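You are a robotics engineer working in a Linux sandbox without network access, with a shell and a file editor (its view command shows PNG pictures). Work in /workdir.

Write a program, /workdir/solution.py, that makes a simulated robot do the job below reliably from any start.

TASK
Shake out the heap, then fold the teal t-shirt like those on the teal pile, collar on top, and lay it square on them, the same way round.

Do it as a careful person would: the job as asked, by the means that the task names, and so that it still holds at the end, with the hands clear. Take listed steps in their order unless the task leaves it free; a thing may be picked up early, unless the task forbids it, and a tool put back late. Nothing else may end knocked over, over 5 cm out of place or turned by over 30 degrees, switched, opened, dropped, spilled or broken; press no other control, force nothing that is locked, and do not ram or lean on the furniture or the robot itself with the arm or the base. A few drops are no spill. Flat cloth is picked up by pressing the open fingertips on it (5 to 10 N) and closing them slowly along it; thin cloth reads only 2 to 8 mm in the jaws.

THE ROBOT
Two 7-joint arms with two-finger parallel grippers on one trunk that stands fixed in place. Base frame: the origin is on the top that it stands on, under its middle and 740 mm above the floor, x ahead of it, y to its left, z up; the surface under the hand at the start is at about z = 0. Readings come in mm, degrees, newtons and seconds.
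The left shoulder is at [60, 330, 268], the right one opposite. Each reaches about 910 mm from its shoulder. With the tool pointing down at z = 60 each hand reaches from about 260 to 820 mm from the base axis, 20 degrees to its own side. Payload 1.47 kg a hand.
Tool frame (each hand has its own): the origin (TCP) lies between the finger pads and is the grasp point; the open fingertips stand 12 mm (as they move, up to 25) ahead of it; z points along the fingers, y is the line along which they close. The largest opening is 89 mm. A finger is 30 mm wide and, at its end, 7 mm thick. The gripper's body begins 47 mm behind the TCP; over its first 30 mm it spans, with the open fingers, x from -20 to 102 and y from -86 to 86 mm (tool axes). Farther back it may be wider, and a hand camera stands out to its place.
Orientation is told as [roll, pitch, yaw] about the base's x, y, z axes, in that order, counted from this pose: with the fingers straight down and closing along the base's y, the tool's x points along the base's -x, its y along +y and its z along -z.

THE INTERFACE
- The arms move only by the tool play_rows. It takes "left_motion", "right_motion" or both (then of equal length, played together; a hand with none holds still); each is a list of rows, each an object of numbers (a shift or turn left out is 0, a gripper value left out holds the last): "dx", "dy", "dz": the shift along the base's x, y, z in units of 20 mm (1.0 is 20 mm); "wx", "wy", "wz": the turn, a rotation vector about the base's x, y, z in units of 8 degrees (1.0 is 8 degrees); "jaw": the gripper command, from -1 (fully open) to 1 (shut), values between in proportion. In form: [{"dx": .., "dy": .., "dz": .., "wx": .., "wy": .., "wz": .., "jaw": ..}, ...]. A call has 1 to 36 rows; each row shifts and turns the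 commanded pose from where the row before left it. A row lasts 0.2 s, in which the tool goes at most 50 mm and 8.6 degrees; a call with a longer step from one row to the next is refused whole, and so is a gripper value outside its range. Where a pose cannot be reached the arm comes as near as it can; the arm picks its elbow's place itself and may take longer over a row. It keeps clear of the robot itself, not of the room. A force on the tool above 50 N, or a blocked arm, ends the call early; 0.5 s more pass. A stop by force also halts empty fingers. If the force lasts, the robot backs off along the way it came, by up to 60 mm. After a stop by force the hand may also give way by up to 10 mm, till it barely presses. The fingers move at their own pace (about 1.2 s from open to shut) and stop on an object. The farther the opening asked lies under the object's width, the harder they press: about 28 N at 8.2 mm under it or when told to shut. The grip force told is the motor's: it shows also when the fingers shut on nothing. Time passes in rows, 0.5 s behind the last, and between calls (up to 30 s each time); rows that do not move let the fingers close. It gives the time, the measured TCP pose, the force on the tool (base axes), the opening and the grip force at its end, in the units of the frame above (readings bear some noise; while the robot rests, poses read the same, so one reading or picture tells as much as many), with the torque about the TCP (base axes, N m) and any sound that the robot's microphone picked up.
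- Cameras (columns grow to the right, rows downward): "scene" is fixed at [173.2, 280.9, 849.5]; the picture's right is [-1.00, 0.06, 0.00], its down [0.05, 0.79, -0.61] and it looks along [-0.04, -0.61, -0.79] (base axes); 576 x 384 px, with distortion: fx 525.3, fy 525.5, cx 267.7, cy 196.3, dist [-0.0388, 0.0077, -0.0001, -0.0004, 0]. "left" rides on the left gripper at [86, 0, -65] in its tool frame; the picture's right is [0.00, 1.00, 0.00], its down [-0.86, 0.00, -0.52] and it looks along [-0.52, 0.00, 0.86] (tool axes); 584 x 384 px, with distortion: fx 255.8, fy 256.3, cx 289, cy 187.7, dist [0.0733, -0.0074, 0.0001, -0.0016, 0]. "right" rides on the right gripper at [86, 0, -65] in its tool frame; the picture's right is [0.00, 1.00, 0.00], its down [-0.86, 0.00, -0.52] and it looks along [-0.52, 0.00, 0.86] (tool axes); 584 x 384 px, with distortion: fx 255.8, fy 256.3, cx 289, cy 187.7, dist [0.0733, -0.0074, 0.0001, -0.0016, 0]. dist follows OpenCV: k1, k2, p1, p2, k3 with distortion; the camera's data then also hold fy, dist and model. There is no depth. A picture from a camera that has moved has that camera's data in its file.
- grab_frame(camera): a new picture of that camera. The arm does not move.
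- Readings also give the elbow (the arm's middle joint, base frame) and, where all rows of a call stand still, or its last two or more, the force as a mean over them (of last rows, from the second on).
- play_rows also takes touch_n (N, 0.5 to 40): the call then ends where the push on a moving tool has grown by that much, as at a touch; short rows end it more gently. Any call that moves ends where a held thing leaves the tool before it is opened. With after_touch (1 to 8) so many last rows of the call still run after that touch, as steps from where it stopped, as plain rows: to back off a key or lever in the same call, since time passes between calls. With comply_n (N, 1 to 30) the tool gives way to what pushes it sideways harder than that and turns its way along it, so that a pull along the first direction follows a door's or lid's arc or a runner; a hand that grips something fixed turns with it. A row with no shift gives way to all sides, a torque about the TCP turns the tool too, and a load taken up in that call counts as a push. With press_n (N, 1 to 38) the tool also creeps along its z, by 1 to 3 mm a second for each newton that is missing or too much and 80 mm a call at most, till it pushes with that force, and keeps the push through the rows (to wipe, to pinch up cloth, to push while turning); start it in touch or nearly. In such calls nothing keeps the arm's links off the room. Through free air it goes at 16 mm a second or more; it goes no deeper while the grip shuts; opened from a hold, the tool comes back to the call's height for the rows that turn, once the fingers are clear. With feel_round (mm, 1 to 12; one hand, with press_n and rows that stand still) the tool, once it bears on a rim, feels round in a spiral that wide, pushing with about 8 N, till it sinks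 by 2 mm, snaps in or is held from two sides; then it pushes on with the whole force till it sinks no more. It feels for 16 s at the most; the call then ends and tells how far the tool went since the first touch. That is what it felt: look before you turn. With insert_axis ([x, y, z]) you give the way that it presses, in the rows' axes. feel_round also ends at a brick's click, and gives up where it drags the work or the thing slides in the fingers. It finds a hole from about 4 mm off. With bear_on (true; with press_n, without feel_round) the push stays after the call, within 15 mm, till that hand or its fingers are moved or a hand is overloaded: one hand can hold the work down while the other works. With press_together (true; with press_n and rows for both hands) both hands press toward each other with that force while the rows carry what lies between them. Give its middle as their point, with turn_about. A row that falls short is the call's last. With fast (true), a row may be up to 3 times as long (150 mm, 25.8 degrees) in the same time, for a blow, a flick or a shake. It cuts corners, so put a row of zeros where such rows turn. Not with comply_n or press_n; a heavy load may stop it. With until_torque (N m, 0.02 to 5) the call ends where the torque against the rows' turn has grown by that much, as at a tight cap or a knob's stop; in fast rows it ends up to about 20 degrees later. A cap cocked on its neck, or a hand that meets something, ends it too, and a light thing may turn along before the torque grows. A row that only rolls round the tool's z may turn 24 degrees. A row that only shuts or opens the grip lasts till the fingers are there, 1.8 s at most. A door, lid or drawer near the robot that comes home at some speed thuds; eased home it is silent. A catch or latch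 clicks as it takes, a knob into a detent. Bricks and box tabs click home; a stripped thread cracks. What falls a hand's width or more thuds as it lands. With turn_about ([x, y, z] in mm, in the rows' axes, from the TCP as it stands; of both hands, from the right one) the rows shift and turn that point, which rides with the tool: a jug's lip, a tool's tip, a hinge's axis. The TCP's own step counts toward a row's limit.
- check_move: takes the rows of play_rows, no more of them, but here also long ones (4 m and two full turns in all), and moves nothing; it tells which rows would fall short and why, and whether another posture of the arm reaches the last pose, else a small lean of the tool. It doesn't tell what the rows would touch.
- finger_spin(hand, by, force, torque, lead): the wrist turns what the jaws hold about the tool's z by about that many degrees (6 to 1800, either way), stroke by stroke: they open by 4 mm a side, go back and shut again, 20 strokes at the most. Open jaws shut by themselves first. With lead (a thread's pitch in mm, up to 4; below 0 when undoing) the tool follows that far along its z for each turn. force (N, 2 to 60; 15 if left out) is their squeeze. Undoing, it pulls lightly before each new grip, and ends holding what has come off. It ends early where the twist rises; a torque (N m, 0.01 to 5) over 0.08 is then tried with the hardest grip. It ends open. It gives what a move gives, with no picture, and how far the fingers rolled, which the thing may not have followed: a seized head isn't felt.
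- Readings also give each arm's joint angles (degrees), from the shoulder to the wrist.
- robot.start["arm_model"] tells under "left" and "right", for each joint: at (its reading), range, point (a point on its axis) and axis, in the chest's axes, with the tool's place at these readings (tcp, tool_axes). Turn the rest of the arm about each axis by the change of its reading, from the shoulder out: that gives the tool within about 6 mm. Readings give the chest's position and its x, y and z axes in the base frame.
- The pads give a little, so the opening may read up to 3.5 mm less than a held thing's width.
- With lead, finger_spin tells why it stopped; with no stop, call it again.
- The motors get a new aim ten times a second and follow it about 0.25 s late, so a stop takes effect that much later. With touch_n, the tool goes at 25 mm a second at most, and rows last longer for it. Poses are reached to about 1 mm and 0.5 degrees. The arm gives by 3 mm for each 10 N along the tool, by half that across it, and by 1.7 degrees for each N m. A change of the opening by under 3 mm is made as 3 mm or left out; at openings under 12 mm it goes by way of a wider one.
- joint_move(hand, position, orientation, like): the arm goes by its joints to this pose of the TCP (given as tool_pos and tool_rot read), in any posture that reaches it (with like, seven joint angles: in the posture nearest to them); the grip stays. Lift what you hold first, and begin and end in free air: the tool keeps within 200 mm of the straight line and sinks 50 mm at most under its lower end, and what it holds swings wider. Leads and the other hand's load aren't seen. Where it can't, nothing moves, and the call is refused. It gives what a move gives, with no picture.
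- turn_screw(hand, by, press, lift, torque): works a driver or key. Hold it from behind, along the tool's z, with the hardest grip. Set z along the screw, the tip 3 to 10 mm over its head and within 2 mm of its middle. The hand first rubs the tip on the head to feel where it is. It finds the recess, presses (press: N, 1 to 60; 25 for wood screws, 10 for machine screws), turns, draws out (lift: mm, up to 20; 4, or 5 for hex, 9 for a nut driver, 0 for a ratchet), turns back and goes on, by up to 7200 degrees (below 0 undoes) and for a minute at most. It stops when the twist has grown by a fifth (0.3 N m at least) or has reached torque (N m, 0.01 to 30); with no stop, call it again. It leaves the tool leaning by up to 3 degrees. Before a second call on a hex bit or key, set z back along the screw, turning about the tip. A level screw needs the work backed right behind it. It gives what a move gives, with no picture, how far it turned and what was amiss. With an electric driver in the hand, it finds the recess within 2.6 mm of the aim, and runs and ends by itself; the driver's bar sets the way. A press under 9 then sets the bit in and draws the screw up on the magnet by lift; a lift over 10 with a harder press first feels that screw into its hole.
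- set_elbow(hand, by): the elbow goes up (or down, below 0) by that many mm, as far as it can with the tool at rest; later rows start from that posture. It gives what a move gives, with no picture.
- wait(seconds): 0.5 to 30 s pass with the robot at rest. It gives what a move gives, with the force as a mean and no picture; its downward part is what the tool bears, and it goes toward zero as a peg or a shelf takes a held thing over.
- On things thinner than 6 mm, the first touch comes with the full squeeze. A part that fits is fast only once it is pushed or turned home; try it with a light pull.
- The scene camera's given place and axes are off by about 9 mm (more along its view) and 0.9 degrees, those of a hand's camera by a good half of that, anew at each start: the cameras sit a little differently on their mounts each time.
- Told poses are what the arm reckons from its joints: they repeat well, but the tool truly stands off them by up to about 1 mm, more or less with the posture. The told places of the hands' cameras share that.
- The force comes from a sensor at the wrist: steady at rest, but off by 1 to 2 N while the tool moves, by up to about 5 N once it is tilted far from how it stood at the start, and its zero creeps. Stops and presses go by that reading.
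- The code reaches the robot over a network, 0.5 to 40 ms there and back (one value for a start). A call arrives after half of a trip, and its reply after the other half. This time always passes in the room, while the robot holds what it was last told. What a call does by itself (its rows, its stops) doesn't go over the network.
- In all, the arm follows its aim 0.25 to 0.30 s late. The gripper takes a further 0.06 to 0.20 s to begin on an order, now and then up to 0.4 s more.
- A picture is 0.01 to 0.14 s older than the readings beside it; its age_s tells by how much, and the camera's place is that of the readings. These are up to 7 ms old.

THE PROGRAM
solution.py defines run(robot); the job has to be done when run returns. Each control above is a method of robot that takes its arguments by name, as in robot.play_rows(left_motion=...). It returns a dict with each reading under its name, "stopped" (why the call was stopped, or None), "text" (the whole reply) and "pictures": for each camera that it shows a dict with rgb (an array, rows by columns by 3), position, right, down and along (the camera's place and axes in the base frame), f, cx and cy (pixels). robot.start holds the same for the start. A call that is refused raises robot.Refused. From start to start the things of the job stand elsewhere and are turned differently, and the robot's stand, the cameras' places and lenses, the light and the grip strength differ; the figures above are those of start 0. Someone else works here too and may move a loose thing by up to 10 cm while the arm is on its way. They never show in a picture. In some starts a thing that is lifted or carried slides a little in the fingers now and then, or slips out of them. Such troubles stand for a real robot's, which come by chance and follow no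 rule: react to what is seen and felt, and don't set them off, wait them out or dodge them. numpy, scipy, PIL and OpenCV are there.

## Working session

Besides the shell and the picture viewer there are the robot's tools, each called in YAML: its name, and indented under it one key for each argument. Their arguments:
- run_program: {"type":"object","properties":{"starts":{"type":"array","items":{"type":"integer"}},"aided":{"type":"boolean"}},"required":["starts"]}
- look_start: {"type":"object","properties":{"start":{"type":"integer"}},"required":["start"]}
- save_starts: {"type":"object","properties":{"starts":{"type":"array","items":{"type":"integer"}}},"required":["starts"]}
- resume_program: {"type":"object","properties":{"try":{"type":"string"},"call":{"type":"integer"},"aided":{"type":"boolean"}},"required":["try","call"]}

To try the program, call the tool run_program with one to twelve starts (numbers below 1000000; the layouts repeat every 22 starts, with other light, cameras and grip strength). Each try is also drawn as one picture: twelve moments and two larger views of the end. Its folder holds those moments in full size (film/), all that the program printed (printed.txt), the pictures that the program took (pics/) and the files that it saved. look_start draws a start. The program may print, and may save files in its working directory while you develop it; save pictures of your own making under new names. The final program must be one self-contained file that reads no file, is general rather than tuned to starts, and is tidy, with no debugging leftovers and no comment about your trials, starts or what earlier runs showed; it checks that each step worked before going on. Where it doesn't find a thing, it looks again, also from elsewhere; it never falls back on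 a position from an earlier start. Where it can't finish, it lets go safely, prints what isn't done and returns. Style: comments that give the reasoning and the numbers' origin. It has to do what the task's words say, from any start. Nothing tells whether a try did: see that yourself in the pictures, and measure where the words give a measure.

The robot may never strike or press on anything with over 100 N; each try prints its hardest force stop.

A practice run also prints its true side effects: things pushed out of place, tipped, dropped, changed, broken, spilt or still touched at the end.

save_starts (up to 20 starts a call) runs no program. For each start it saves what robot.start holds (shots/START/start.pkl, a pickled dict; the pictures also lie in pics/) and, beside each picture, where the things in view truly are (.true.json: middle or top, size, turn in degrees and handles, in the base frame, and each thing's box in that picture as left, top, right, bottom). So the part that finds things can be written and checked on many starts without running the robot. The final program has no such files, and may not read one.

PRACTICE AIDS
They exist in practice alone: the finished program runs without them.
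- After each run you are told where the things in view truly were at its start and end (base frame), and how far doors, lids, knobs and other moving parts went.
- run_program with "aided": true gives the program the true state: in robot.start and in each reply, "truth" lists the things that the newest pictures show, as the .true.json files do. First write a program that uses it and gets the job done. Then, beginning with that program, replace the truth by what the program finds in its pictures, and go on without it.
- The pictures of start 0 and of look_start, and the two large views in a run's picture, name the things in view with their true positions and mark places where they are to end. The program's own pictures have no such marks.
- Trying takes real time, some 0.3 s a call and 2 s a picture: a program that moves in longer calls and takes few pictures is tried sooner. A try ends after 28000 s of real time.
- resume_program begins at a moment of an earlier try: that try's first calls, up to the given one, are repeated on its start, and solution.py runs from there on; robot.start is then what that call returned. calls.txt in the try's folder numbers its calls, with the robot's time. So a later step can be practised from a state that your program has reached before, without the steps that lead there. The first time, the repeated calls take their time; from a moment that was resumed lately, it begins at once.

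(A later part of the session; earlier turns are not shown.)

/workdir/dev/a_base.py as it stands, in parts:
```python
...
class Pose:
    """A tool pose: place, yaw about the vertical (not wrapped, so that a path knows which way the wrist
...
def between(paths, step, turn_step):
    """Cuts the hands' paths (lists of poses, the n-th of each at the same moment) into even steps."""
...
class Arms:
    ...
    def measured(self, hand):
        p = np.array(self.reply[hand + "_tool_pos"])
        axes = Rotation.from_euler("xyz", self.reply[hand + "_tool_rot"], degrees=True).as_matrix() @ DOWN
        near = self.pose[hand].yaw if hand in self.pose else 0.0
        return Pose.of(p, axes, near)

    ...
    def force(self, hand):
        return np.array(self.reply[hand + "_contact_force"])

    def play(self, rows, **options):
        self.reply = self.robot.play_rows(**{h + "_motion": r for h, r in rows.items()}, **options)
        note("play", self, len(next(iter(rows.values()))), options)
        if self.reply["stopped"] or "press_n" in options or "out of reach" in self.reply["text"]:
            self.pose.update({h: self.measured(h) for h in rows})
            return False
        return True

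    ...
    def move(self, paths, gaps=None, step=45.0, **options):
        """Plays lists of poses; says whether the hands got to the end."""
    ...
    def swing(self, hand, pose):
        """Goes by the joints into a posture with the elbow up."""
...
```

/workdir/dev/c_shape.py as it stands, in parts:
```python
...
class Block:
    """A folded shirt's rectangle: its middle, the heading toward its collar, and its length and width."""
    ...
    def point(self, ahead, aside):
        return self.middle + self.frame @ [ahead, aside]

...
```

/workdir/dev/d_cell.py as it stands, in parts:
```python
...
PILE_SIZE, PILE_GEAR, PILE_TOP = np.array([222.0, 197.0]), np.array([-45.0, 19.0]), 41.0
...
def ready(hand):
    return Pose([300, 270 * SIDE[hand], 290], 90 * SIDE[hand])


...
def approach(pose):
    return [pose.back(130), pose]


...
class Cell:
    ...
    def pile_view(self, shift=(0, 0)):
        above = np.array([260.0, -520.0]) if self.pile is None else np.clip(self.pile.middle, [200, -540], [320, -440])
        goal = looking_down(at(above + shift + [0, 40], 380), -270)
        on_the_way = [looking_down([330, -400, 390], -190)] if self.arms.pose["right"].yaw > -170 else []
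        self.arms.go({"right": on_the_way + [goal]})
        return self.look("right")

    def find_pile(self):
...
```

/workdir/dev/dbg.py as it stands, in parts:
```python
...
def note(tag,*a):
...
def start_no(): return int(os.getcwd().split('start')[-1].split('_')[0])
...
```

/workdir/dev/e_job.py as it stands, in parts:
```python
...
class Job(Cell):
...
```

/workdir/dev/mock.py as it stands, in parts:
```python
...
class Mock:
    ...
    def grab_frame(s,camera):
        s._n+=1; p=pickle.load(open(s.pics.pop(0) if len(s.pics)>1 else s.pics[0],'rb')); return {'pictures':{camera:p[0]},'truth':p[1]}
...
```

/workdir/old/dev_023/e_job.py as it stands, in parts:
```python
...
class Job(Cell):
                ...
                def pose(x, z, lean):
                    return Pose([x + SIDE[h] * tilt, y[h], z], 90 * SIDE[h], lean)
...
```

run_program:
  starts: [0,1,2,3,4,6,10,13,17,18,19,21]
  aided: true

```text
start 0: the program ran to its end; ended at 67 s after 38 calls; force stops 0; side effects: tee pile was pushed out of place; picture: runs/026_start0/film.png
truly, at the start (base frame, mm): teal t-shirt middle [170.0, -102.0, 35.0], its own corners (two of the hem, then the upper outer ends) [[195.0, -163.0, 1.0], [147.0, -112.0, 1.0], [180.0, 5.0, 1.0], [209.0, -78.0, 1.0]], the middle of its top edge [191.0, -87.0, 77.0], 17% lying open; towel middle [387.0, 22.0, 27.0], its own corners [[327.0, 22.0, 1.0], [389.0, -48.0, 19.0], [324.0, 0.0, 50.0], [393.0, 145.0, 1.0]], 22% lying open; winder leaflet middle [585.0, -193.0, 133.0], turned -90.0 degrees; box leaflet middle [585.0, 257.0, 133.0], turned -90.0 degrees; folded teal t-shirt middle [84.0, -526.0, 31.0], turned -84.0 degrees; folded teal t-shirt middle [96.0, -517.0, 10.0], turned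 -86.0 degrees
truly, at the end (base frame, mm): teal t-shirt middle [170.0, -102.0, 35.0], its own corners (two of the hem, then the upper outer ends) [[195.0, -163.0, 1.0], [147.0, -112.0, 1.0], [180.0, 5.0, 1.0], [209.0, -78.0, 1.0]], the middle of its top edge [191.0, -87.0, 77.0], 17% lying open; folded teal t-shirt middle [83.0, -500.0, 31.0], turned -90.0 degrees; folded teal t-shirt middle [163.0, -502.0, 10.0], turned -95.0 degrees; box leaflet middle [585.0, 257.0, 133.0], turned -90.0 degrees
home [([84.0, -526.0, 31.0], 6.0), ([96.0, -517.0, 10.0], 4.0)]
5 20 <[  91. -527.] 5.5 [226. 196.]> fill 0.99 out 5 gear [-49.4  19.3] <[ 300. -400.] 0.0 [226. 196.]>
can True
z <[ 129. -558.   51.] -175 [-0. -0.]> [-0.2  0.   2.8]
 -> <[ 336. -435.   49.] -180 [ 0. -0.]> [ 0.7 -2.6  4.6] None <[ 335. -435.   55.] -180 [0. 0.]>
out [([254.0, -431.0, 31.0], 14.0), ([241.0, -435.0, 10.0], 8.0)]
can True
z <[ 334. -435.   50.] -180 [0. 0.]> [-0.6  0.   3.3]
 -> <[ 128. -558.   48.] -175 [0. 1.]> [ 1.9 -0.7  3.1] None <[ 129. -558.   55.] -174 [0. 0.]>
back [([83.0, -500.0, 31.0], 0.0), ([163.0, -502.0, 10.0], -5.0)]

start 1: the program ran to its end; ended at 60 s after 38 calls; force stops 0; side effects: none; picture: runs/026_start1/film.png
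truly, at the start (base frame, mm): teal t-shirt middle [170.0, -102.0, 35.0], its own corners (two of the hem, then the upper outer ends) [[194.0, -163.0, 1.0], [147.0, -112.0, 1.0], [180.0, 5.0, 1.0], [209.0, -78.0, 1.0]], the middle of its top edge [191.0, -87.0, 77.0], 17% lying open; folded teal t-shirt middle [247.0, -537.0, 31.0], turned -95.0 degrees; towel middle [387.0, 21.0, 27.0], its own corners [[327.0, 22.0, 1.0], [389.0, -48.0, 19.0], [324.0, 0.0, 50.0], [393.0, 145.0, 1.0]], 22% lying open; folded teal t-shirt middle [256.0, -538.0, 10.0], turned -97.0 degrees; winder leaflet middle [585.0, -193.0, 133.0], turned -90.0 degrees
truly, at the end (base frame, mm): teal t-shirt middle [170.0, -102.0, 35.0], its own corners (two of the hem, then the upper outer ends) [[194.0, -163.0, 1.0], [147.0, -112.0, 1.0], [180.0, 5.0, 1.0], [209.0, -78.0, 1.0]], the middle of its top edge [191.0, -87.0, 77.0], 17% lying open; folded teal t-shirt middle [250.0, -543.0, 31.0], turned -94.0 degrees; folded teal t-shirt middle [227.0, -551.0, 10.0], turned -100.0 degrees; box leaflet middle [585.0, 257.0, 133.0], turned -90.0 degrees
home [([247.0, -537.0, 31.0], -5.0), ([256.0, -538.0, 10.0], -7.0)]
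10 20 <[ 247. -538.] -6.0 [223. 200.]> fill 0.99 out 4 gear [-44.9  18.1] <[ 300. -400.] 0.0 [223. 200.]>
can True
z <[ 278. -579.   49.] -186 [-0. -0.]> [-2.   2.   8.1]
 -> <[ 338. -439.   48.] -180 [ 0. -1.]> [ 0.3 -3.8  9.8] None <[ 335. -435.   55.] -180 [0. 0.]>
out [([300.0, -407.0, 31.0], 2.0), ([278.0, -412.0, 10.0], -4.0)]
can True
z <[ 333. -432.   48.] -180 [0. 0.]> [-1.9  0.  10.2]
 -> <[ 278. -575.   48.] -186 [0. 1.]> [4.9 1.1 9.8] None <[ 278. -577.   55.] -186 [0. 0.]>
back [([250.0, -543.0, 31.0], -4.0), ([227.0, -551.0, 10.0], -10.0)]

start 2: the program crashed; ended at 47 s after 27 calls; force stops 0; side effects: tee pile was pushed out of place; picture: runs/026_start2/film.png
truly, at the start (base frame, mm): teal t-shirt middle [120.0, -152.0, 35.0], its own corners (two of the hem, then the upper outer ends) [[145.0, -213.0, 1.0], [97.0, -162.0, 1.0], [130.0, -45.0, 1.0], [159.0, -128.0, 1.0]], the middle of its top edge [141.0, -137.0, 77.0], 17% lying open; towel middle [337.0, -28.0, 27.0], its own corners [[277.0, -28.0, 1.0], [339.0, -98.0, 19.0], [274.0, -50.0, 50.0], [343.0, 95.0, 1.0]], 22% lying open; winder leaflet middle [535.0, -243.0, 133.0], turned -90.0 degrees; box leaflet middle [535.0, 207.0, 133.0], turned -90.0 degrees; folded teal t-shirt middle [90.0, -528.0, 31.0], turned -88.0 degrees; folded teal t-shirt middle [99.0, -522.0, 10.0], turned -90.0 degrees
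truly, at the end (base frame, mm): teal t-shirt middle [120.0, -152.0, 35.0], its own corners (two of the hem, then the upper outer ends) [[145.0, -213.0, 1.0], [97.0, -162.0, 1.0], [130.0, -45.0, 1.0], [159.0, -128.0, 1.0]], the middle of its top edge [141.0, -137.0, 77.0], 17% lying open; folded teal t-shirt middle [278.0, -408.0, 31.0], turned -88.0 degrees; folded teal t-shirt middle [287.0, -404.0, 10.0], turned -91.0 degrees; winder leaflet middle [535.0, -243.0, 133.0], turned -90.0 degrees; box leaflet middle [535.0, 207.0, 133.0], turned -90.0 degrees; towel middle [337.0, -28.0, 27.0], its own corners [[277.0, -28.0, 1.0], [339.0, -98.0, 19.0], [274.0, -50.0, 50.0], [343.0, 95.0, 1.0]], 22% lying open
home [([90.0, -528.0, 31.0], 2.0), ([99.0, -522.0, 10.0], 0.0)]
18 20 <[  96. -530.] 1.0 [228. 198.]> fill 0.98 out 4 gear [-49.6  18.3] <[ 281. -400.] 0.0 [228. 198.]>
can True
z <[ 130. -566.   47.] -179 [-0.  0.]> [-4.4  3.1 17.9]
 -> <[ 320. -442.   46.] -180 [ 0. -1.]> [-0.4 -6.8 18.3] None <[ 316. -435.   55.] -180 [0. 0.]>
Traceback (most recent call last):
  File "solution.py", line 27, in run
    slide(job,[home,mid,out],N,step)
    ~~~~~^^^^^^^^^^^^^^^^^^^^^^^^^^^
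  File "solution.py", line 18, in slide
    arms.go({'right':arms.pose['right'].but(z=200)})
    ~~~~~~~^^^^^^^^^^^^^^^^^^^^^^^^^^^^^^^^^^^^^^^^^
  File "/workdir/dev/a_base.py", line 253, in go
    raise Trouble("a move ended early: " + (self.reply["stopped"] or "out of reach"))
a_base.Trouble: a move ended early: stopped in row 2 (right hand): the held thing left the tool; the commanded pose is now the measured one

start 3: the program ran to its end; ended at 70 s after 38 calls; force stops 0; side effects: none; picture: runs/026_start3/film.png
truly, at the start (base frame, mm): teal t-shirt middle [210.0, -227.0, 36.0], its own corners (two of the hem, then the upper outer ends) [[137.0, -223.0, 3.0], [222.0, -206.0, 20.0], [226.0, -328.0, 1.0], [156.0, -150.0, 1.0]], the middle of its top edge [303.0, -275.0, 3.0], 17% lying open; towel middle [437.0, -129.0, 27.0], its own corners [[377.0, -128.0, 1.0], [439.0, -198.0, 19.0], [374.0, -150.0, 50.0], [443.0, -5.0, 1.0]], 22% lying open; folded teal t-shirt middle [172.0, -565.0, 31.0], turned -66.0 degrees; folded teal t-shirt middle [180.0, -557.0, 10.0], turned -68.0 degrees; box leaflet middle [635.0, 107.0, 133.0], turned -90.0 degrees; winder leaflet middle [635.0, -343.0, 133.0], turned -90.0 degrees
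truly, at the end (base frame, mm): teal t-shirt middle [210.0, -227.0, 36.0], its own corners (two of the hem, then the upper outer ends) [[137.0, -223.0, 3.0], [222.0, -206.0, 20.0], [227.0, -322.0, 1.0], [156.0, -150.0, 1.0]], the middle of its top edge [303.0, -275.0, 3.0], 16% lying open; folded teal t-shirt middle [168.0, -582.0, 31.0], turned -61.0 degrees; folded teal t-shirt middle [174.0, -574.0, 10.0], turned -64.0 degrees
home [([172.0, -565.0, 31.0], 24.0), ([180.0, -557.0, 10.0], 22.0)]
5 10 <[ 176. -564.] 23.5 [224. 197.]> fill 0.99 out 4 gear [-46.7  18.6] <[ 300. -400.] 0.0 [224. 197.]>
can True
z <[ 222. -583.   50.] -157 [-0. -0.]> [-0.7  0.4  3.1]
 -> <[ 336. -437.   49.] -180 [ 0. -0.]> [ 0.1 -2.9  4.8] None <[ 335. -435.   55.] -180 [0. 0.]>
out [([277.0, -420.0, 31.0], 10.0), ([288.0, -408.0, 10.0], 7.0)]
can True
z <[ 334. -434.   50.] -180 [-0.  0.]> [-0.1 -1.   3.3]
 -> <[ 221. -582.   50.] -157 [0. 0.]> [ 2.1 -0.1  4.5] None <[ 222. -582.   55.] -156 [0. 0.]>
back [([168.0, -582.0, 31.0], 29.0), ([174.0, -574.0, 10.0], 26.0)]

start 4: the program ran to its end; ended at 70 s after 38 calls; force stops 0; side effects: none; picture: runs/026_start4/film.png
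truly, at the start (base frame, mm): teal t-shirt middle [210.0, -227.0, 36.0], its own corners (two of the hem, then the upper outer ends) [[137.0, -223.0, 3.0], [222.0, -206.0, 20.0], [226.0, -328.0, 1.0], [156.0, -150.0, 1.0]], the middle of its top edge [303.0, -275.0, 3.0], 17% lying open; box leaflet middle [635.0, 107.0, 133.0], turned -90.0 degrees; towel middle [437.0, -129.0, 27.0], its own corners [[377.0, -128.0, 1.0], [439.0, -198.0, 19.0], [374.0, -150.0, 50.0], [443.0, -5.0, 1.0]], 22% lying open; folded teal t-shirt middle [174.0, -565.0, 31.0], turned -117.0 degrees; folded teal t-shirt middle [184.0, -561.0, 10.0], turned -119.0 degrees; winder leaflet middle [635.0, -343.0, 133.0], turned -90.0 degrees
truly, at the end (base frame, mm): teal t-shirt middle [211.0, -226.0, 36.0], its own corners (two of the hem, then the upper outer ends) [[137.0, -223.0, 3.0], [222.0, -205.0, 20.0], [226.0, -305.0, 1.0], [156.0, -150.0, 1.0]], the middle of its top edge [305.0, -273.0, 3.0], 16% lying open; folded teal t-shirt middle [173.0, -568.0, 31.0], turned -116.0 degrees; folded teal t-shirt middle [183.0, -564.0, 10.0], turned -119.0 degrees
home [([174.0, -565.0, 31.0], -27.0), ([184.0, -561.0, 10.0], -29.0)]
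10 10 <[ 176. -565.] -28.0 [222. 199.]> fill 0.99 out 4 gear [-45.7  16.7] <[ 300. -400.] 0.0 [222. 199.]>
can True
z <[ 190. -613.   49.] -208 [-0. -0.]> [-2.3  1.3  9.2]
 -> <[ 337. -436.   48.] -180 [ 0. -1.]> [-0.3 -4.4 11.4] None <[ 335. -435.   55.] -180 [0. 0.]>
out [([298.0, -406.0, 31.0], 1.0), ([306.0, -402.0, 10.0], -1.0)]
can True
z <[ 332. -434.   48.] -180 [-0.  0.]> [-1.2 -0.5  9.5]
 -> <[ 190. -612.   47.] -208 [0. 1.]> [ 4.1  0.5 10.7] None <[ 190. -612.   55.] -208 [0. 0.]>
back [([173.0, -568.0, 31.0], -26.0), ([183.0, -564.0, 10.0], -29.0)]

start 6: the program crashed; ended at 66 s after 35 calls; force stops 0; side effects: none; picture: runs/026_start6/film.png
truly, at the start (base frame, mm): teal t-shirt middle [120.0, -152.0, 35.0], its own corners (two of the hem, then the upper outer ends) [[144.0, -213.0, 1.0], [97.0, -162.0, 1.0], [130.0, -45.0, 1.0], [159.0, -128.0, 1.0]], the middle of its top edge [141.0, -137.0, 77.0], 17% lying open; towel middle [337.0, -29.0, 27.0], its own corners [[277.0, -28.0, 1.0], [339.0, -98.0, 19.0], [274.0, -50.0, 50.0], [343.0, 95.0, 1.0]], 22% lying open; winder leaflet middle [535.0, -243.0, 133.0], turned -90.0 degrees; folded teal t-shirt middle [90.0, -571.0, 31.0], turned -80.0 degrees; box leaflet middle [535.0, 207.0, 133.0], turned -90.0 degrees; folded teal t-shirt middle [101.0, -559.0, 10.0], turned -83.0 degrees
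truly, at the end (base frame, mm): teal t-shirt middle [120.0, -152.0, 35.0], its own corners (two of the hem, then the upper outer ends) [[144.0, -213.0, 1.0], [97.0, -162.0, 1.0], [130.0, -45.0, 1.0], [159.0, -128.0, 1.0]], the middle of its top edge [141.0, -137.0, 77.0], 17% lying open; folded teal t-shirt middle [98.0, -581.0, 31.0], turned -79.0 degrees; folded teal t-shirt middle [108.0, -569.0, 10.0], turned -82.0 degrees; box leaflet middle [535.0, 207.0, 133.0], turned -90.0 degrees
home [([90.0, -571.0, 31.0], 10.0), ([101.0, -559.0, 10.0], 7.0)]
18 10 <[  97. -570.] 8.5 [227. 197.]> fill 0.98 out 4 gear [-49.8  17.9] <[ 279. -400.] 0.0 [227. 197.]>
can True
z <[ 136. -601.   47.] -172 [0. 0.]> [-2.1  5.3 18.1]
 -> <[ 318. -442.   46.] -180 [ 0. -1.]> [-1.6 -7.4 19. ] None <[ 314. -435.   55.] -180 [0. 0.]>
out [([274.0, -409.0, 31.0], 2.0), ([283.0, -404.0, 10.0], 0.0)]
can True
z <[ 309. -431.   47.] -180 [-0.  1.]> [-6.2 -2.2 17.8]
 -> <[ 136. -598.   46.] -171 [-0.  0.]> [ 6.7  0.  18. ] None <[ 137. -600.   55.] -172 [0. 0.]>
Traceback (most recent call last):
  File "solution.py", line 29, in run
    slide(job,[out,mid,home],N,step)
    ~~~~~^^^^^^^^^^^^^^^^^^^^^^^^^^^
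  File "solution.py", line 18, in slide
    arms.go({'right':arms.pose['right'].but(z=200)})
    ~~~~~~~^^^^^^^^^^^^^^^^^^^^^^^^^^^^^^^^^^^^^^^^^
  File "/workdir/dev/a_base.py", line 253, in go
    raise Trouble("a move ended early: " + (self.reply["stopped"] or "out of reach"))
a_base.Trouble: a move ended early: stopped in row 3 (right hand): the held thing left the tool; the commanded pose is now the measured one

start 10: the program ran to its end; ended at 61 s after 38 calls; force stops 0; side effects: tee pile was pushed out of place; picture: runs/026_start10/film.png
truly, at the start (base frame, mm): teal t-shirt middle [120.0, -152.0, 35.0], its own corners (two of the hem, then the upper outer ends) [[145.0, -213.0, 1.0], [97.0, -162.0, 1.0], [130.0, -45.0, 1.0], [159.0, -128.0, 1.0]], the middle of its top edge [141.0, -137.0, 77.0], 17% lying open; winder leaflet middle [535.0, -243.0, 133.0], turned -90.0 degrees; towel middle [337.0, -28.0, 27.0], its own corners [[277.0, -28.0, 1.0], [339.0, -98.0, 19.0], [274.0, -50.0, 50.0], [343.0, 95.0, 1.0]], 22% lying open; folded teal t-shirt middle [109.0, -548.0, 31.0], turned -116.0 degrees; folded teal t-shirt middle [119.0, -544.0, 10.0], turned -119.0 degrees; box leaflet middle [535.0, 207.0, 133.0], turned -90.0 degrees
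truly, at the end (base frame, mm): teal t-shirt middle [120.0, -152.0, 35.0], its own corners (two of the hem, then the upper outer ends) [[145.0, -213.0, 1.0], [97.0, -162.0, 1.0], [130.0, -45.0, 1.0], [159.0, -128.0, 1.0]], the middle of its top edge [141.0, -137.0, 77.0], 17% lying open; folded teal t-shirt middle [105.0, -553.0, 29.0], turned -118.0 degrees; folded teal t-shirt middle [185.0, -470.0, 10.0], turned -120.0 degrees; box leaflet middle [535.0, 207.0, 133.0], turned -90.0 degrees
home [([109.0, -548.0, 31.0], -26.0), ([119.0, -544.0, 10.0], -29.0)]
10 30 <[ 112. -551.] -28.5 [227. 203.]> fill 0.99 out 5 gear [-48.6  15.1] <[ 279. -400.] 0.0 [227. 203.]>
can True
z <[ 126. -599.   49.] -209 [-0. -0.]> [-2.   1.6  8.8]
 -> <[ 316. -438.   48.] -180 [ 0. -1.]> [-0.1 -5.1 10.1] None <[ 314. -435.   55.] -180 [0. 0.]>
out [([272.0, -406.0, 31.0], 2.0), ([268.0, -410.0, 10.0], -3.0)]
can True
z <[ 311. -432.   48.] -180 [-0.  0.]> [-3.4 -1.4  9.6]
 -> <[ 124. -596.   46.] -208 [1. 1.]> [ 3.2 -0.4  7.2] None <[ 126. -598.   55.] -208 [0. 0.]>
back [([105.0, -553.0, 29.0], -28.0), ([185.0, -470.0, 10.0], -30.0)]

start 13: the program ran to its end; ended at 65 s after 38 calls; force stops 0; side effects: none; picture: runs/026_start13/film.png
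truly, at the start (base frame, mm): teal t-shirt middle [120.0, -152.0, 35.0], its own corners (two of the hem, then the upper outer ends) [[145.0, -213.0, 1.0], [97.0, -162.0, 1.0], [130.0, -45.0, 1.0], [159.0, -128.0, 1.0]], the middle of its top edge [141.0, -137.0, 77.0], 17% lying open; folded teal t-shirt middle [101.0, -546.0, 31.0], turned -58.0 degrees; folded teal t-shirt middle [106.0, -538.0, 10.0], turned -60.0 degrees; towel middle [337.0, -28.0, 27.0], its own corners [[277.0, -28.0, 1.0], [339.0, -98.0, 19.0], [274.0, -50.0, 50.0], [343.0, 95.0, 1.0]], 22% lying open; winder leaflet middle [535.0, -243.0, 133.0], turned -90.0 degrees; box leaflet middle [535.0, 207.0, 133.0], turned -90.0 degrees
truly, at the end (base frame, mm): teal t-shirt middle [120.0, -152.0, 35.0], its own corners (two of the hem, then the upper outer ends) [[145.0, -213.0, 1.0], [97.0, -162.0, 1.0], [130.0, -45.0, 1.0], [159.0, -128.0, 1.0]], the middle of its top edge [141.0, -137.0, 77.0], 17% lying open; folded teal t-shirt middle [105.0, -544.0, 31.0], turned -57.0 degrees; box leaflet middle [535.0, 207.0, 133.0], turned -90.0 degrees; folded teal t-shirt middle [110.0, -535.0, 10.0], turned -59.0 degrees
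home [([101.0, -546.0, 31.0], 32.0), ([106.0, -538.0, 10.0], 30.0)]
10 20 <[ 106. -545.] 31.5 [225. 196.]> fill 0.99 out 4 gear [-48.9  20. ] <[ 280. -400.] 0.0 [225. 196.]>
can True
z <[ 154. -558.   49.] -148 [0. 0.]> [-0.9  1.3  9. ]
 -> <[ 318. -439.   48.] -180 [ 0. -1.]> [-0.5 -4.8 10.2] None <[ 315. -435.   55.] -180 [0. 0.]>
out [([277.0, -404.0, 31.0], 2.0), ([286.0, -398.0, 10.0], 0.0)]
can True
z <[ 311. -432.   48.] -180 [-0.  0.]> [-0.8 -0.4  9. ]
 -> <[ 152. -556.   48.] -148 [-0. -0.]> [ 3.8 -0.9  9.7] None <[ 154. -556.   55.] -148 [0. 0.]>
back [([105.0, -544.0, 31.0], 33.0), ([110.0, -535.0, 10.0], 31.0)]

start 17: the program ran to its end; ended at 58 s after 38 calls; force stops 2, the hardest at 50 N; side effects: none; picture: runs/026_start17/film.png
truly, at the start (base frame, mm): teal t-shirt middle [210.0, -227.0, 36.0], its own corners (two of the hem, then the upper outer ends) [[137.0, -223.0, 3.0], [222.0, -206.0, 20.0], [226.0, -328.0, 1.0], [156.0, -150.0, 1.0]], the middle of its top edge [303.0, -275.0, 3.0], 17% lying open; box leaflet middle [635.0, 107.0, 133.0], turned -90.0 degrees; towel middle [437.0, -129.0, 27.0], its own corners [[377.0, -128.0, 1.0], [439.0, -198.0, 19.0], [374.0, -150.0, 50.0], [443.0, -5.0, 1.0]], 22% lying open; folded teal t-shirt middle [179.0, -574.0, 31.0], turned -115.0 degrees; folded teal t-shirt middle [189.0, -569.0, 10.0], turned -118.0 degrees; winder leaflet middle [635.0, -343.0, 133.0], turned -90.0 degrees
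truly, at the end (base frame, mm): teal t-shirt middle [210.0, -227.0, 36.0], its own corners (two of the hem, then the upper outer ends) [[137.0, -223.0, 3.0], [222.0, -206.0, 20.0], [226.0, -328.0, 1.0], [156.0, -150.0, 1.0]], the middle of its top edge [303.0, -275.0, 3.0], 17% lying open; folded teal t-shirt middle [185.0, -576.0, 31.0], turned -114.0 degrees; folded teal t-shirt middle [194.0, -572.0, 10.0], turned -116.0 degrees
home [([179.0, -574.0, 31.0], -25.0), ([189.0, -569.0, 10.0], -28.0)]
28 20 <[ 181. -574.] -26.5 [224. 202.]> fill 0.99 out 3 gear [-46.2  16.8] <[ 300. -400.] 0.0 [224. 202.]>
can True
z <[ 196. -624.   47.] -207 [0. 0.]> [-7.5  6.6 28.6]
 -> <[ 205. -624.   48.] -205 [-0. -0.]> [0.2 1.8 6.8] stopped in row 2 (right hand): the force on the tool passed its limit at 50 N (the readings are from after the stop); the commanded pose is now the measured one <[ 335. -435.   55.] -180 [0. 0.]>
out [([185.0, -576.0, 31.0], -24.0), ([194.0, -572.0, 10.0], -26.0)]
can True
z <[ 333. -435.   17.] -180 [ 0. -0.]> [-0.3  0.1  0.5]
 -> <[ 335. -459.   12.] -180 [0. 0.]> [0.4 0.4 1.6] stopped in row 3 (right hand): the force on the tool passed its limit at 50 N (the readings are from after the stop); the commanded pose is now the measured one <[ 197. -621.   55.] -206 [0. 0.]>
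back [([185.0, -576.0, 31.0], -24.0), ([194.0, -572.0, 10.0], -26.0)]

start 18: the program ran to its end; ended at 62 s after 38 calls; force stops 0; side effects: none; picture: runs/026_start18/film.png
truly, at the start (base frame, mm): teal t-shirt middle [220.0, -152.0, 35.0], its own corners (two of the hem, then the upper outer ends) [[244.0, -213.0, 1.0], [197.0, -162.0, 1.0], [230.0, -45.0, 1.0], [259.0, -128.0, 1.0]], the middle of its top edge [241.0, -137.0, 77.0], 17% lying open; folded teal t-shirt middle [238.0, -542.0, 31.0], turned -120.0 degrees; folded teal t-shirt middle [248.0, -539.0, 10.0], turned -123.0 degrees; towel middle [437.0, -29.0, 27.0], its own corners [[377.0, -28.0, 1.0], [439.0, -98.0, 19.0], [374.0, -50.0, 50.0], [443.0, 95.0, 1.0]], 22% lying open; winder leaflet middle [635.0, -243.0, 133.0], turned -90.0 degrees
truly, at the end (base frame, mm): teal t-shirt middle [220.0, -152.0, 35.0], its own corners (two of the hem, then the upper outer ends) [[244.0, -213.0, 1.0], [197.0, -162.0, 1.0], [230.0, -45.0, 1.0], [259.0, -128.0, 1.0]], the middle of its top edge [241.0, -137.0, 77.0], 17% lying open; folded teal t-shirt middle [231.0, -536.0, 31.0], turned -129.0 degrees; folded teal t-shirt middle [236.0, -548.0, 10.0], turned -132.0 degrees; box leaflet middle [635.0, 207.0, 133.0], turned -90.0 degrees
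home [([238.0, -542.0, 31.0], -30.0), ([248.0, -539.0, 10.0], -33.0)]
3 20 <[ 237. -542.] -32.5 [223. 200.]> fill 0.99 out 4 gear [-45.   17.3] <[ 300. -400.] 0.0 [223. 200.]>
can True
z <[ 246. -592.   52.] -213 [ 0. -0.]> [-0.7 -0.2  1.4]
 -> <[ 334. -436.   50.] -180 [-0. -0.]> [ 0.4 -0.8  2.2] None <[ 335. -435.   55.] -180 [0. 0.]>
out [([264.0, -496.0, 31.0], -15.0), ([271.0, -520.0, 10.0], -21.0)]
can True
z <[ 336. -434.   52.] -180 [0. 0.]> [0.3 0.4 1.3]
 -> <[ 248. -589.   50.] -213 [ 0. -0.]> [1.4 0.  2.2] None <[ 248. -590.   55.] -212 [0. 0.]>
back [([231.0, -536.0, 31.0], -39.0), ([236.0, -548.0, 10.0], -42.0)]

start 19: the program ran to its end; ended at 67 s after 38 calls; force stops 0; side effects: none; picture: runs/026_start19/film.png
truly, at the start (base frame, mm): teal t-shirt middle [120.0, -152.0, 35.0], its own corners (two of the hem, then the upper outer ends) [[145.0, -213.0, 1.0], [97.0, -162.0, 1.0], [130.0, -45.0, 1.0], [159.0, -128.0, 1.0]], the middle of its top edge [141.0, -137.0, 77.0], 17% lying open; towel middle [337.0, -28.0, 27.0], its own corners [[277.0, -28.0, 1.0], [339.0, -98.0, 19.0], [274.0, -50.0, 50.0], [343.0, 95.0, 1.0]], 22% lying open; winder leaflet middle [535.0, -243.0, 133.0], turned -90.0 degrees; box leaflet middle [535.0, 207.0, 133.0], turned -90.0 degrees
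truly, at the end (base frame, mm): teal t-shirt middle [120.0, -152.0, 35.0], its own corners (two of the hem, then the upper outer ends) [[145.0, -213.0, 1.0], [97.0, -162.0, 1.0], [130.0, -45.0, 1.0], [159.0, -128.0, 1.0]], the middle of its top edge [141.0, -137.0, 77.0], 17% lying open; folded teal t-shirt middle [68.0, -551.0, 31.0], turned -84.0 degrees; box leaflet middle [535.0, 207.0, 133.0], turned -90.0 degrees; folded teal t-shirt middle [80.0, -542.0, 10.0], turned -87.0 degrees
home [([67.0, -551.0, 31.0], 5.0), ([79.0, -543.0, 10.0], 2.0)]
10 20 <[  74. -550.] 3.0 [228. 198.]> fill 0.99 out 4 gear [-50.2  17.8] <[ 280. -400.] 0.0 [228. 198.]>
can True
z <[ 110. -583.   49.] -177 [0. 0.]> [0.6 1.7 8.6]
 -> <[ 317. -437.   48.] -180 [ 0. -1.]> [-0.4 -3.6  8.8] None <[ 315. -435.   55.] -180 [0. 0.]>
out [([272.0, -404.0, 31.0], 3.0), ([281.0, -399.0, 10.0], 0.0)]
can True
z <[ 312. -434.   48.] -180 [0. 0.]> [-2.6 -1.1  9. ]
 -> <[ 109. -582.   48.] -177 [0. 0.]> [ 4.9  0.  10.4] None <[ 110. -583.   55.] -177 [0. 0.]>
back [([68.0, -551.0, 31.0], 6.0), ([80.0, -542.0, 10.0], 3.0)]

start 21: the program ran to its end; ended at 61 s after 38 calls; force stops 0; side effects: none; picture: runs/026_start21/film.png
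truly, at the start (base frame, mm): teal t-shirt middle [202.0, -41.0, 36.0], its own corners (two of the hem, then the upper outer ends) [[277.0, -45.0, 2.0], [190.0, -62.0, 20.0], [186.0, 60.0, 1.0], [256.0, -118.0, 1.0]], the middle of its top edge [109.0, 7.0, 3.0], 17% lying open; towel middle [437.0, 72.0, 27.0], its own corners [[377.0, 72.0, 1.0], [439.0, 2.0, 19.0], [374.0, 50.0, 50.0], [443.0, 195.0, 1.0]], 22% lying open; folded teal t-shirt middle [287.0, -464.0, 31.0], turned -69.0 degrees; folded teal t-shirt middle [295.0, -453.0, 10.0], turned -72.0 degrees; winder leaflet middle [635.0, -143.0, 133.0], turned -90.0 degrees; box leaflet middle [635.0, 307.0, 133.0], turned -90.0 degrees
truly, at the end (base frame, mm): teal t-shirt middle [202.0, -41.0, 36.0], its own corners (two of the hem, then the upper outer ends) [[277.0, -45.0, 2.0], [190.0, -62.0, 20.0], [186.0, 60.0, 1.0], [256.0, -118.0, 1.0]], the middle of its top edge [109.0, 7.0, 3.0], 17% lying open; folded teal t-shirt middle [294.0, -462.0, 31.0], turned -75.0 degrees; folded teal t-shirt middle [304.0, -449.0, 10.0], turned -78.0 degrees; box leaflet middle [635.0, 307.0, 133.0], turned -90.0 degrees; towel middle [437.0, 72.0, 27.0], its own corners [[377.0, 72.0, 1.0], [439.0, 2.0, 19.0], [374.0, 50.0, 50.0], [443.0, 195.0, 1.0]], 22% lying open
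home [([287.0, -464.0, 31.0], 21.0), ([295.0, -453.0, 10.0], 18.0)]
10 20 <[ 286. -466.] 18.5 [220. 198.]> fill 0.99 out 6 gear [-43.4  18.1] <[ 300. -366.] 0.0 [220. 198.]>
can True
z <[ 331. -489.   50.] -162 [ 0. -0.]> [-1.8  0.3  8.1]
 -> <[ 337. -404.   49.] -180 [ 0. -1.]> [ 0.3 -4.3 10.5] None <[ 335. -401.   55.] -180 [0. 0.]>
out [([295.0, -374.0, 31.0], 12.0), ([305.0, -361.0, 10.0], 9.0)]
can True
z <[ 332. -399.   50.] -180 [-0.  0.]> [-2.4 -1.2  9.2]
 -> <[ 329. -487.   49.] -162 [0. 0.]> [2.  1.  9.4] None <[ 330. -488.   55.] -162 [0. 0.]>
back [([294.0, -462.0, 31.0], 15.0), ([304.0, -449.0, 10.0], 12.0)]
```

```bash
cd /workdir; cat > solution.py <<'E'
import sys; sys.path.insert(0,'/workdir/dev'); import dbg
from e_job import *
def show(job,tag):
    t=job.robot.grab_frame(camera='right').get('truth') or []
    t=[q for q in sorted(t,key=lambda q:-q['centre'][2]) if q['name'].startswith('folded')]
    print(tag,t[0]['centre'][:2],t[0]['yaw']+90,*([np.array(t[1]['centre'][:2])-t[0]['centre'][:2],t[1]['yaw']-t[0]['yaw']] if len(t)>1 else []))
def slide(job,stops,N,step,ctl):
    arms=job.arms
    path=[Pose(at(b.point(35,-35),PILE_TOP+14),b.heading-180) for b in stops]
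    arms.go({'right':approach(path[0])},{'right':OPEN})
    arms.play({'right':[{}]*8},press_n=N)
    st=between({'right':path},step,2)['right']
    rows=[row(a,b) for a,b in zip(st,st[1:])]
    for i in range(0,len(rows),36):
        arms.play({'right':rows[i:i+36]},**({'press_n':N} if ctl else {}))
        print('   ',arms.force('right'),arms.reply['stopped'],end='')
    print()
    arms.pose['right']=arms.measured('right')
    for _ in range(2):
        if arms.move({'right':arms.pose['right'].but(z=200)}): break
def run(robot):
    job=Job(robot); note('job',job)
    k=dbg.start_no()
    N,step,ctl={0:(11,10,1),1:(11,10,1),10:(11,10,1),18:(11,10,1),21:(11,10,1),5:(11,7,1),22:(11,10,0),23:(11,10,0),32:(11,10,0),40:(11,10,0),43:(11,10,0),13:(11,20,0)}[k]
    job.far={0:489,1:489,10:439,13:439}.get(k%22,539); job.arms.swing("right", ready("right").but(by=[0, -100, 100])); job.find_pile(); print(N,step,ctl); show(job,'home')
    home=job.pile; xm=min(300,(123+job.far)/2)
    mid=Block([xm,home.middle[1]+10],home.heading*max(0,1-(xm-home.middle[0])/150),home.size); out=Block([xm,max(-400,home.middle[1]+120)],0,home.size)
    for _ in range(2):
        slide(job,[home,mid,out],N,step,ctl)
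        job.pile=out; job.pile_view(); show(job,'out')
        slide(job,[out,mid,home],N,step,ctl)
        job.pile=home; job.pile_view(); show(job,'back')
E
```

```text
(no output)
```

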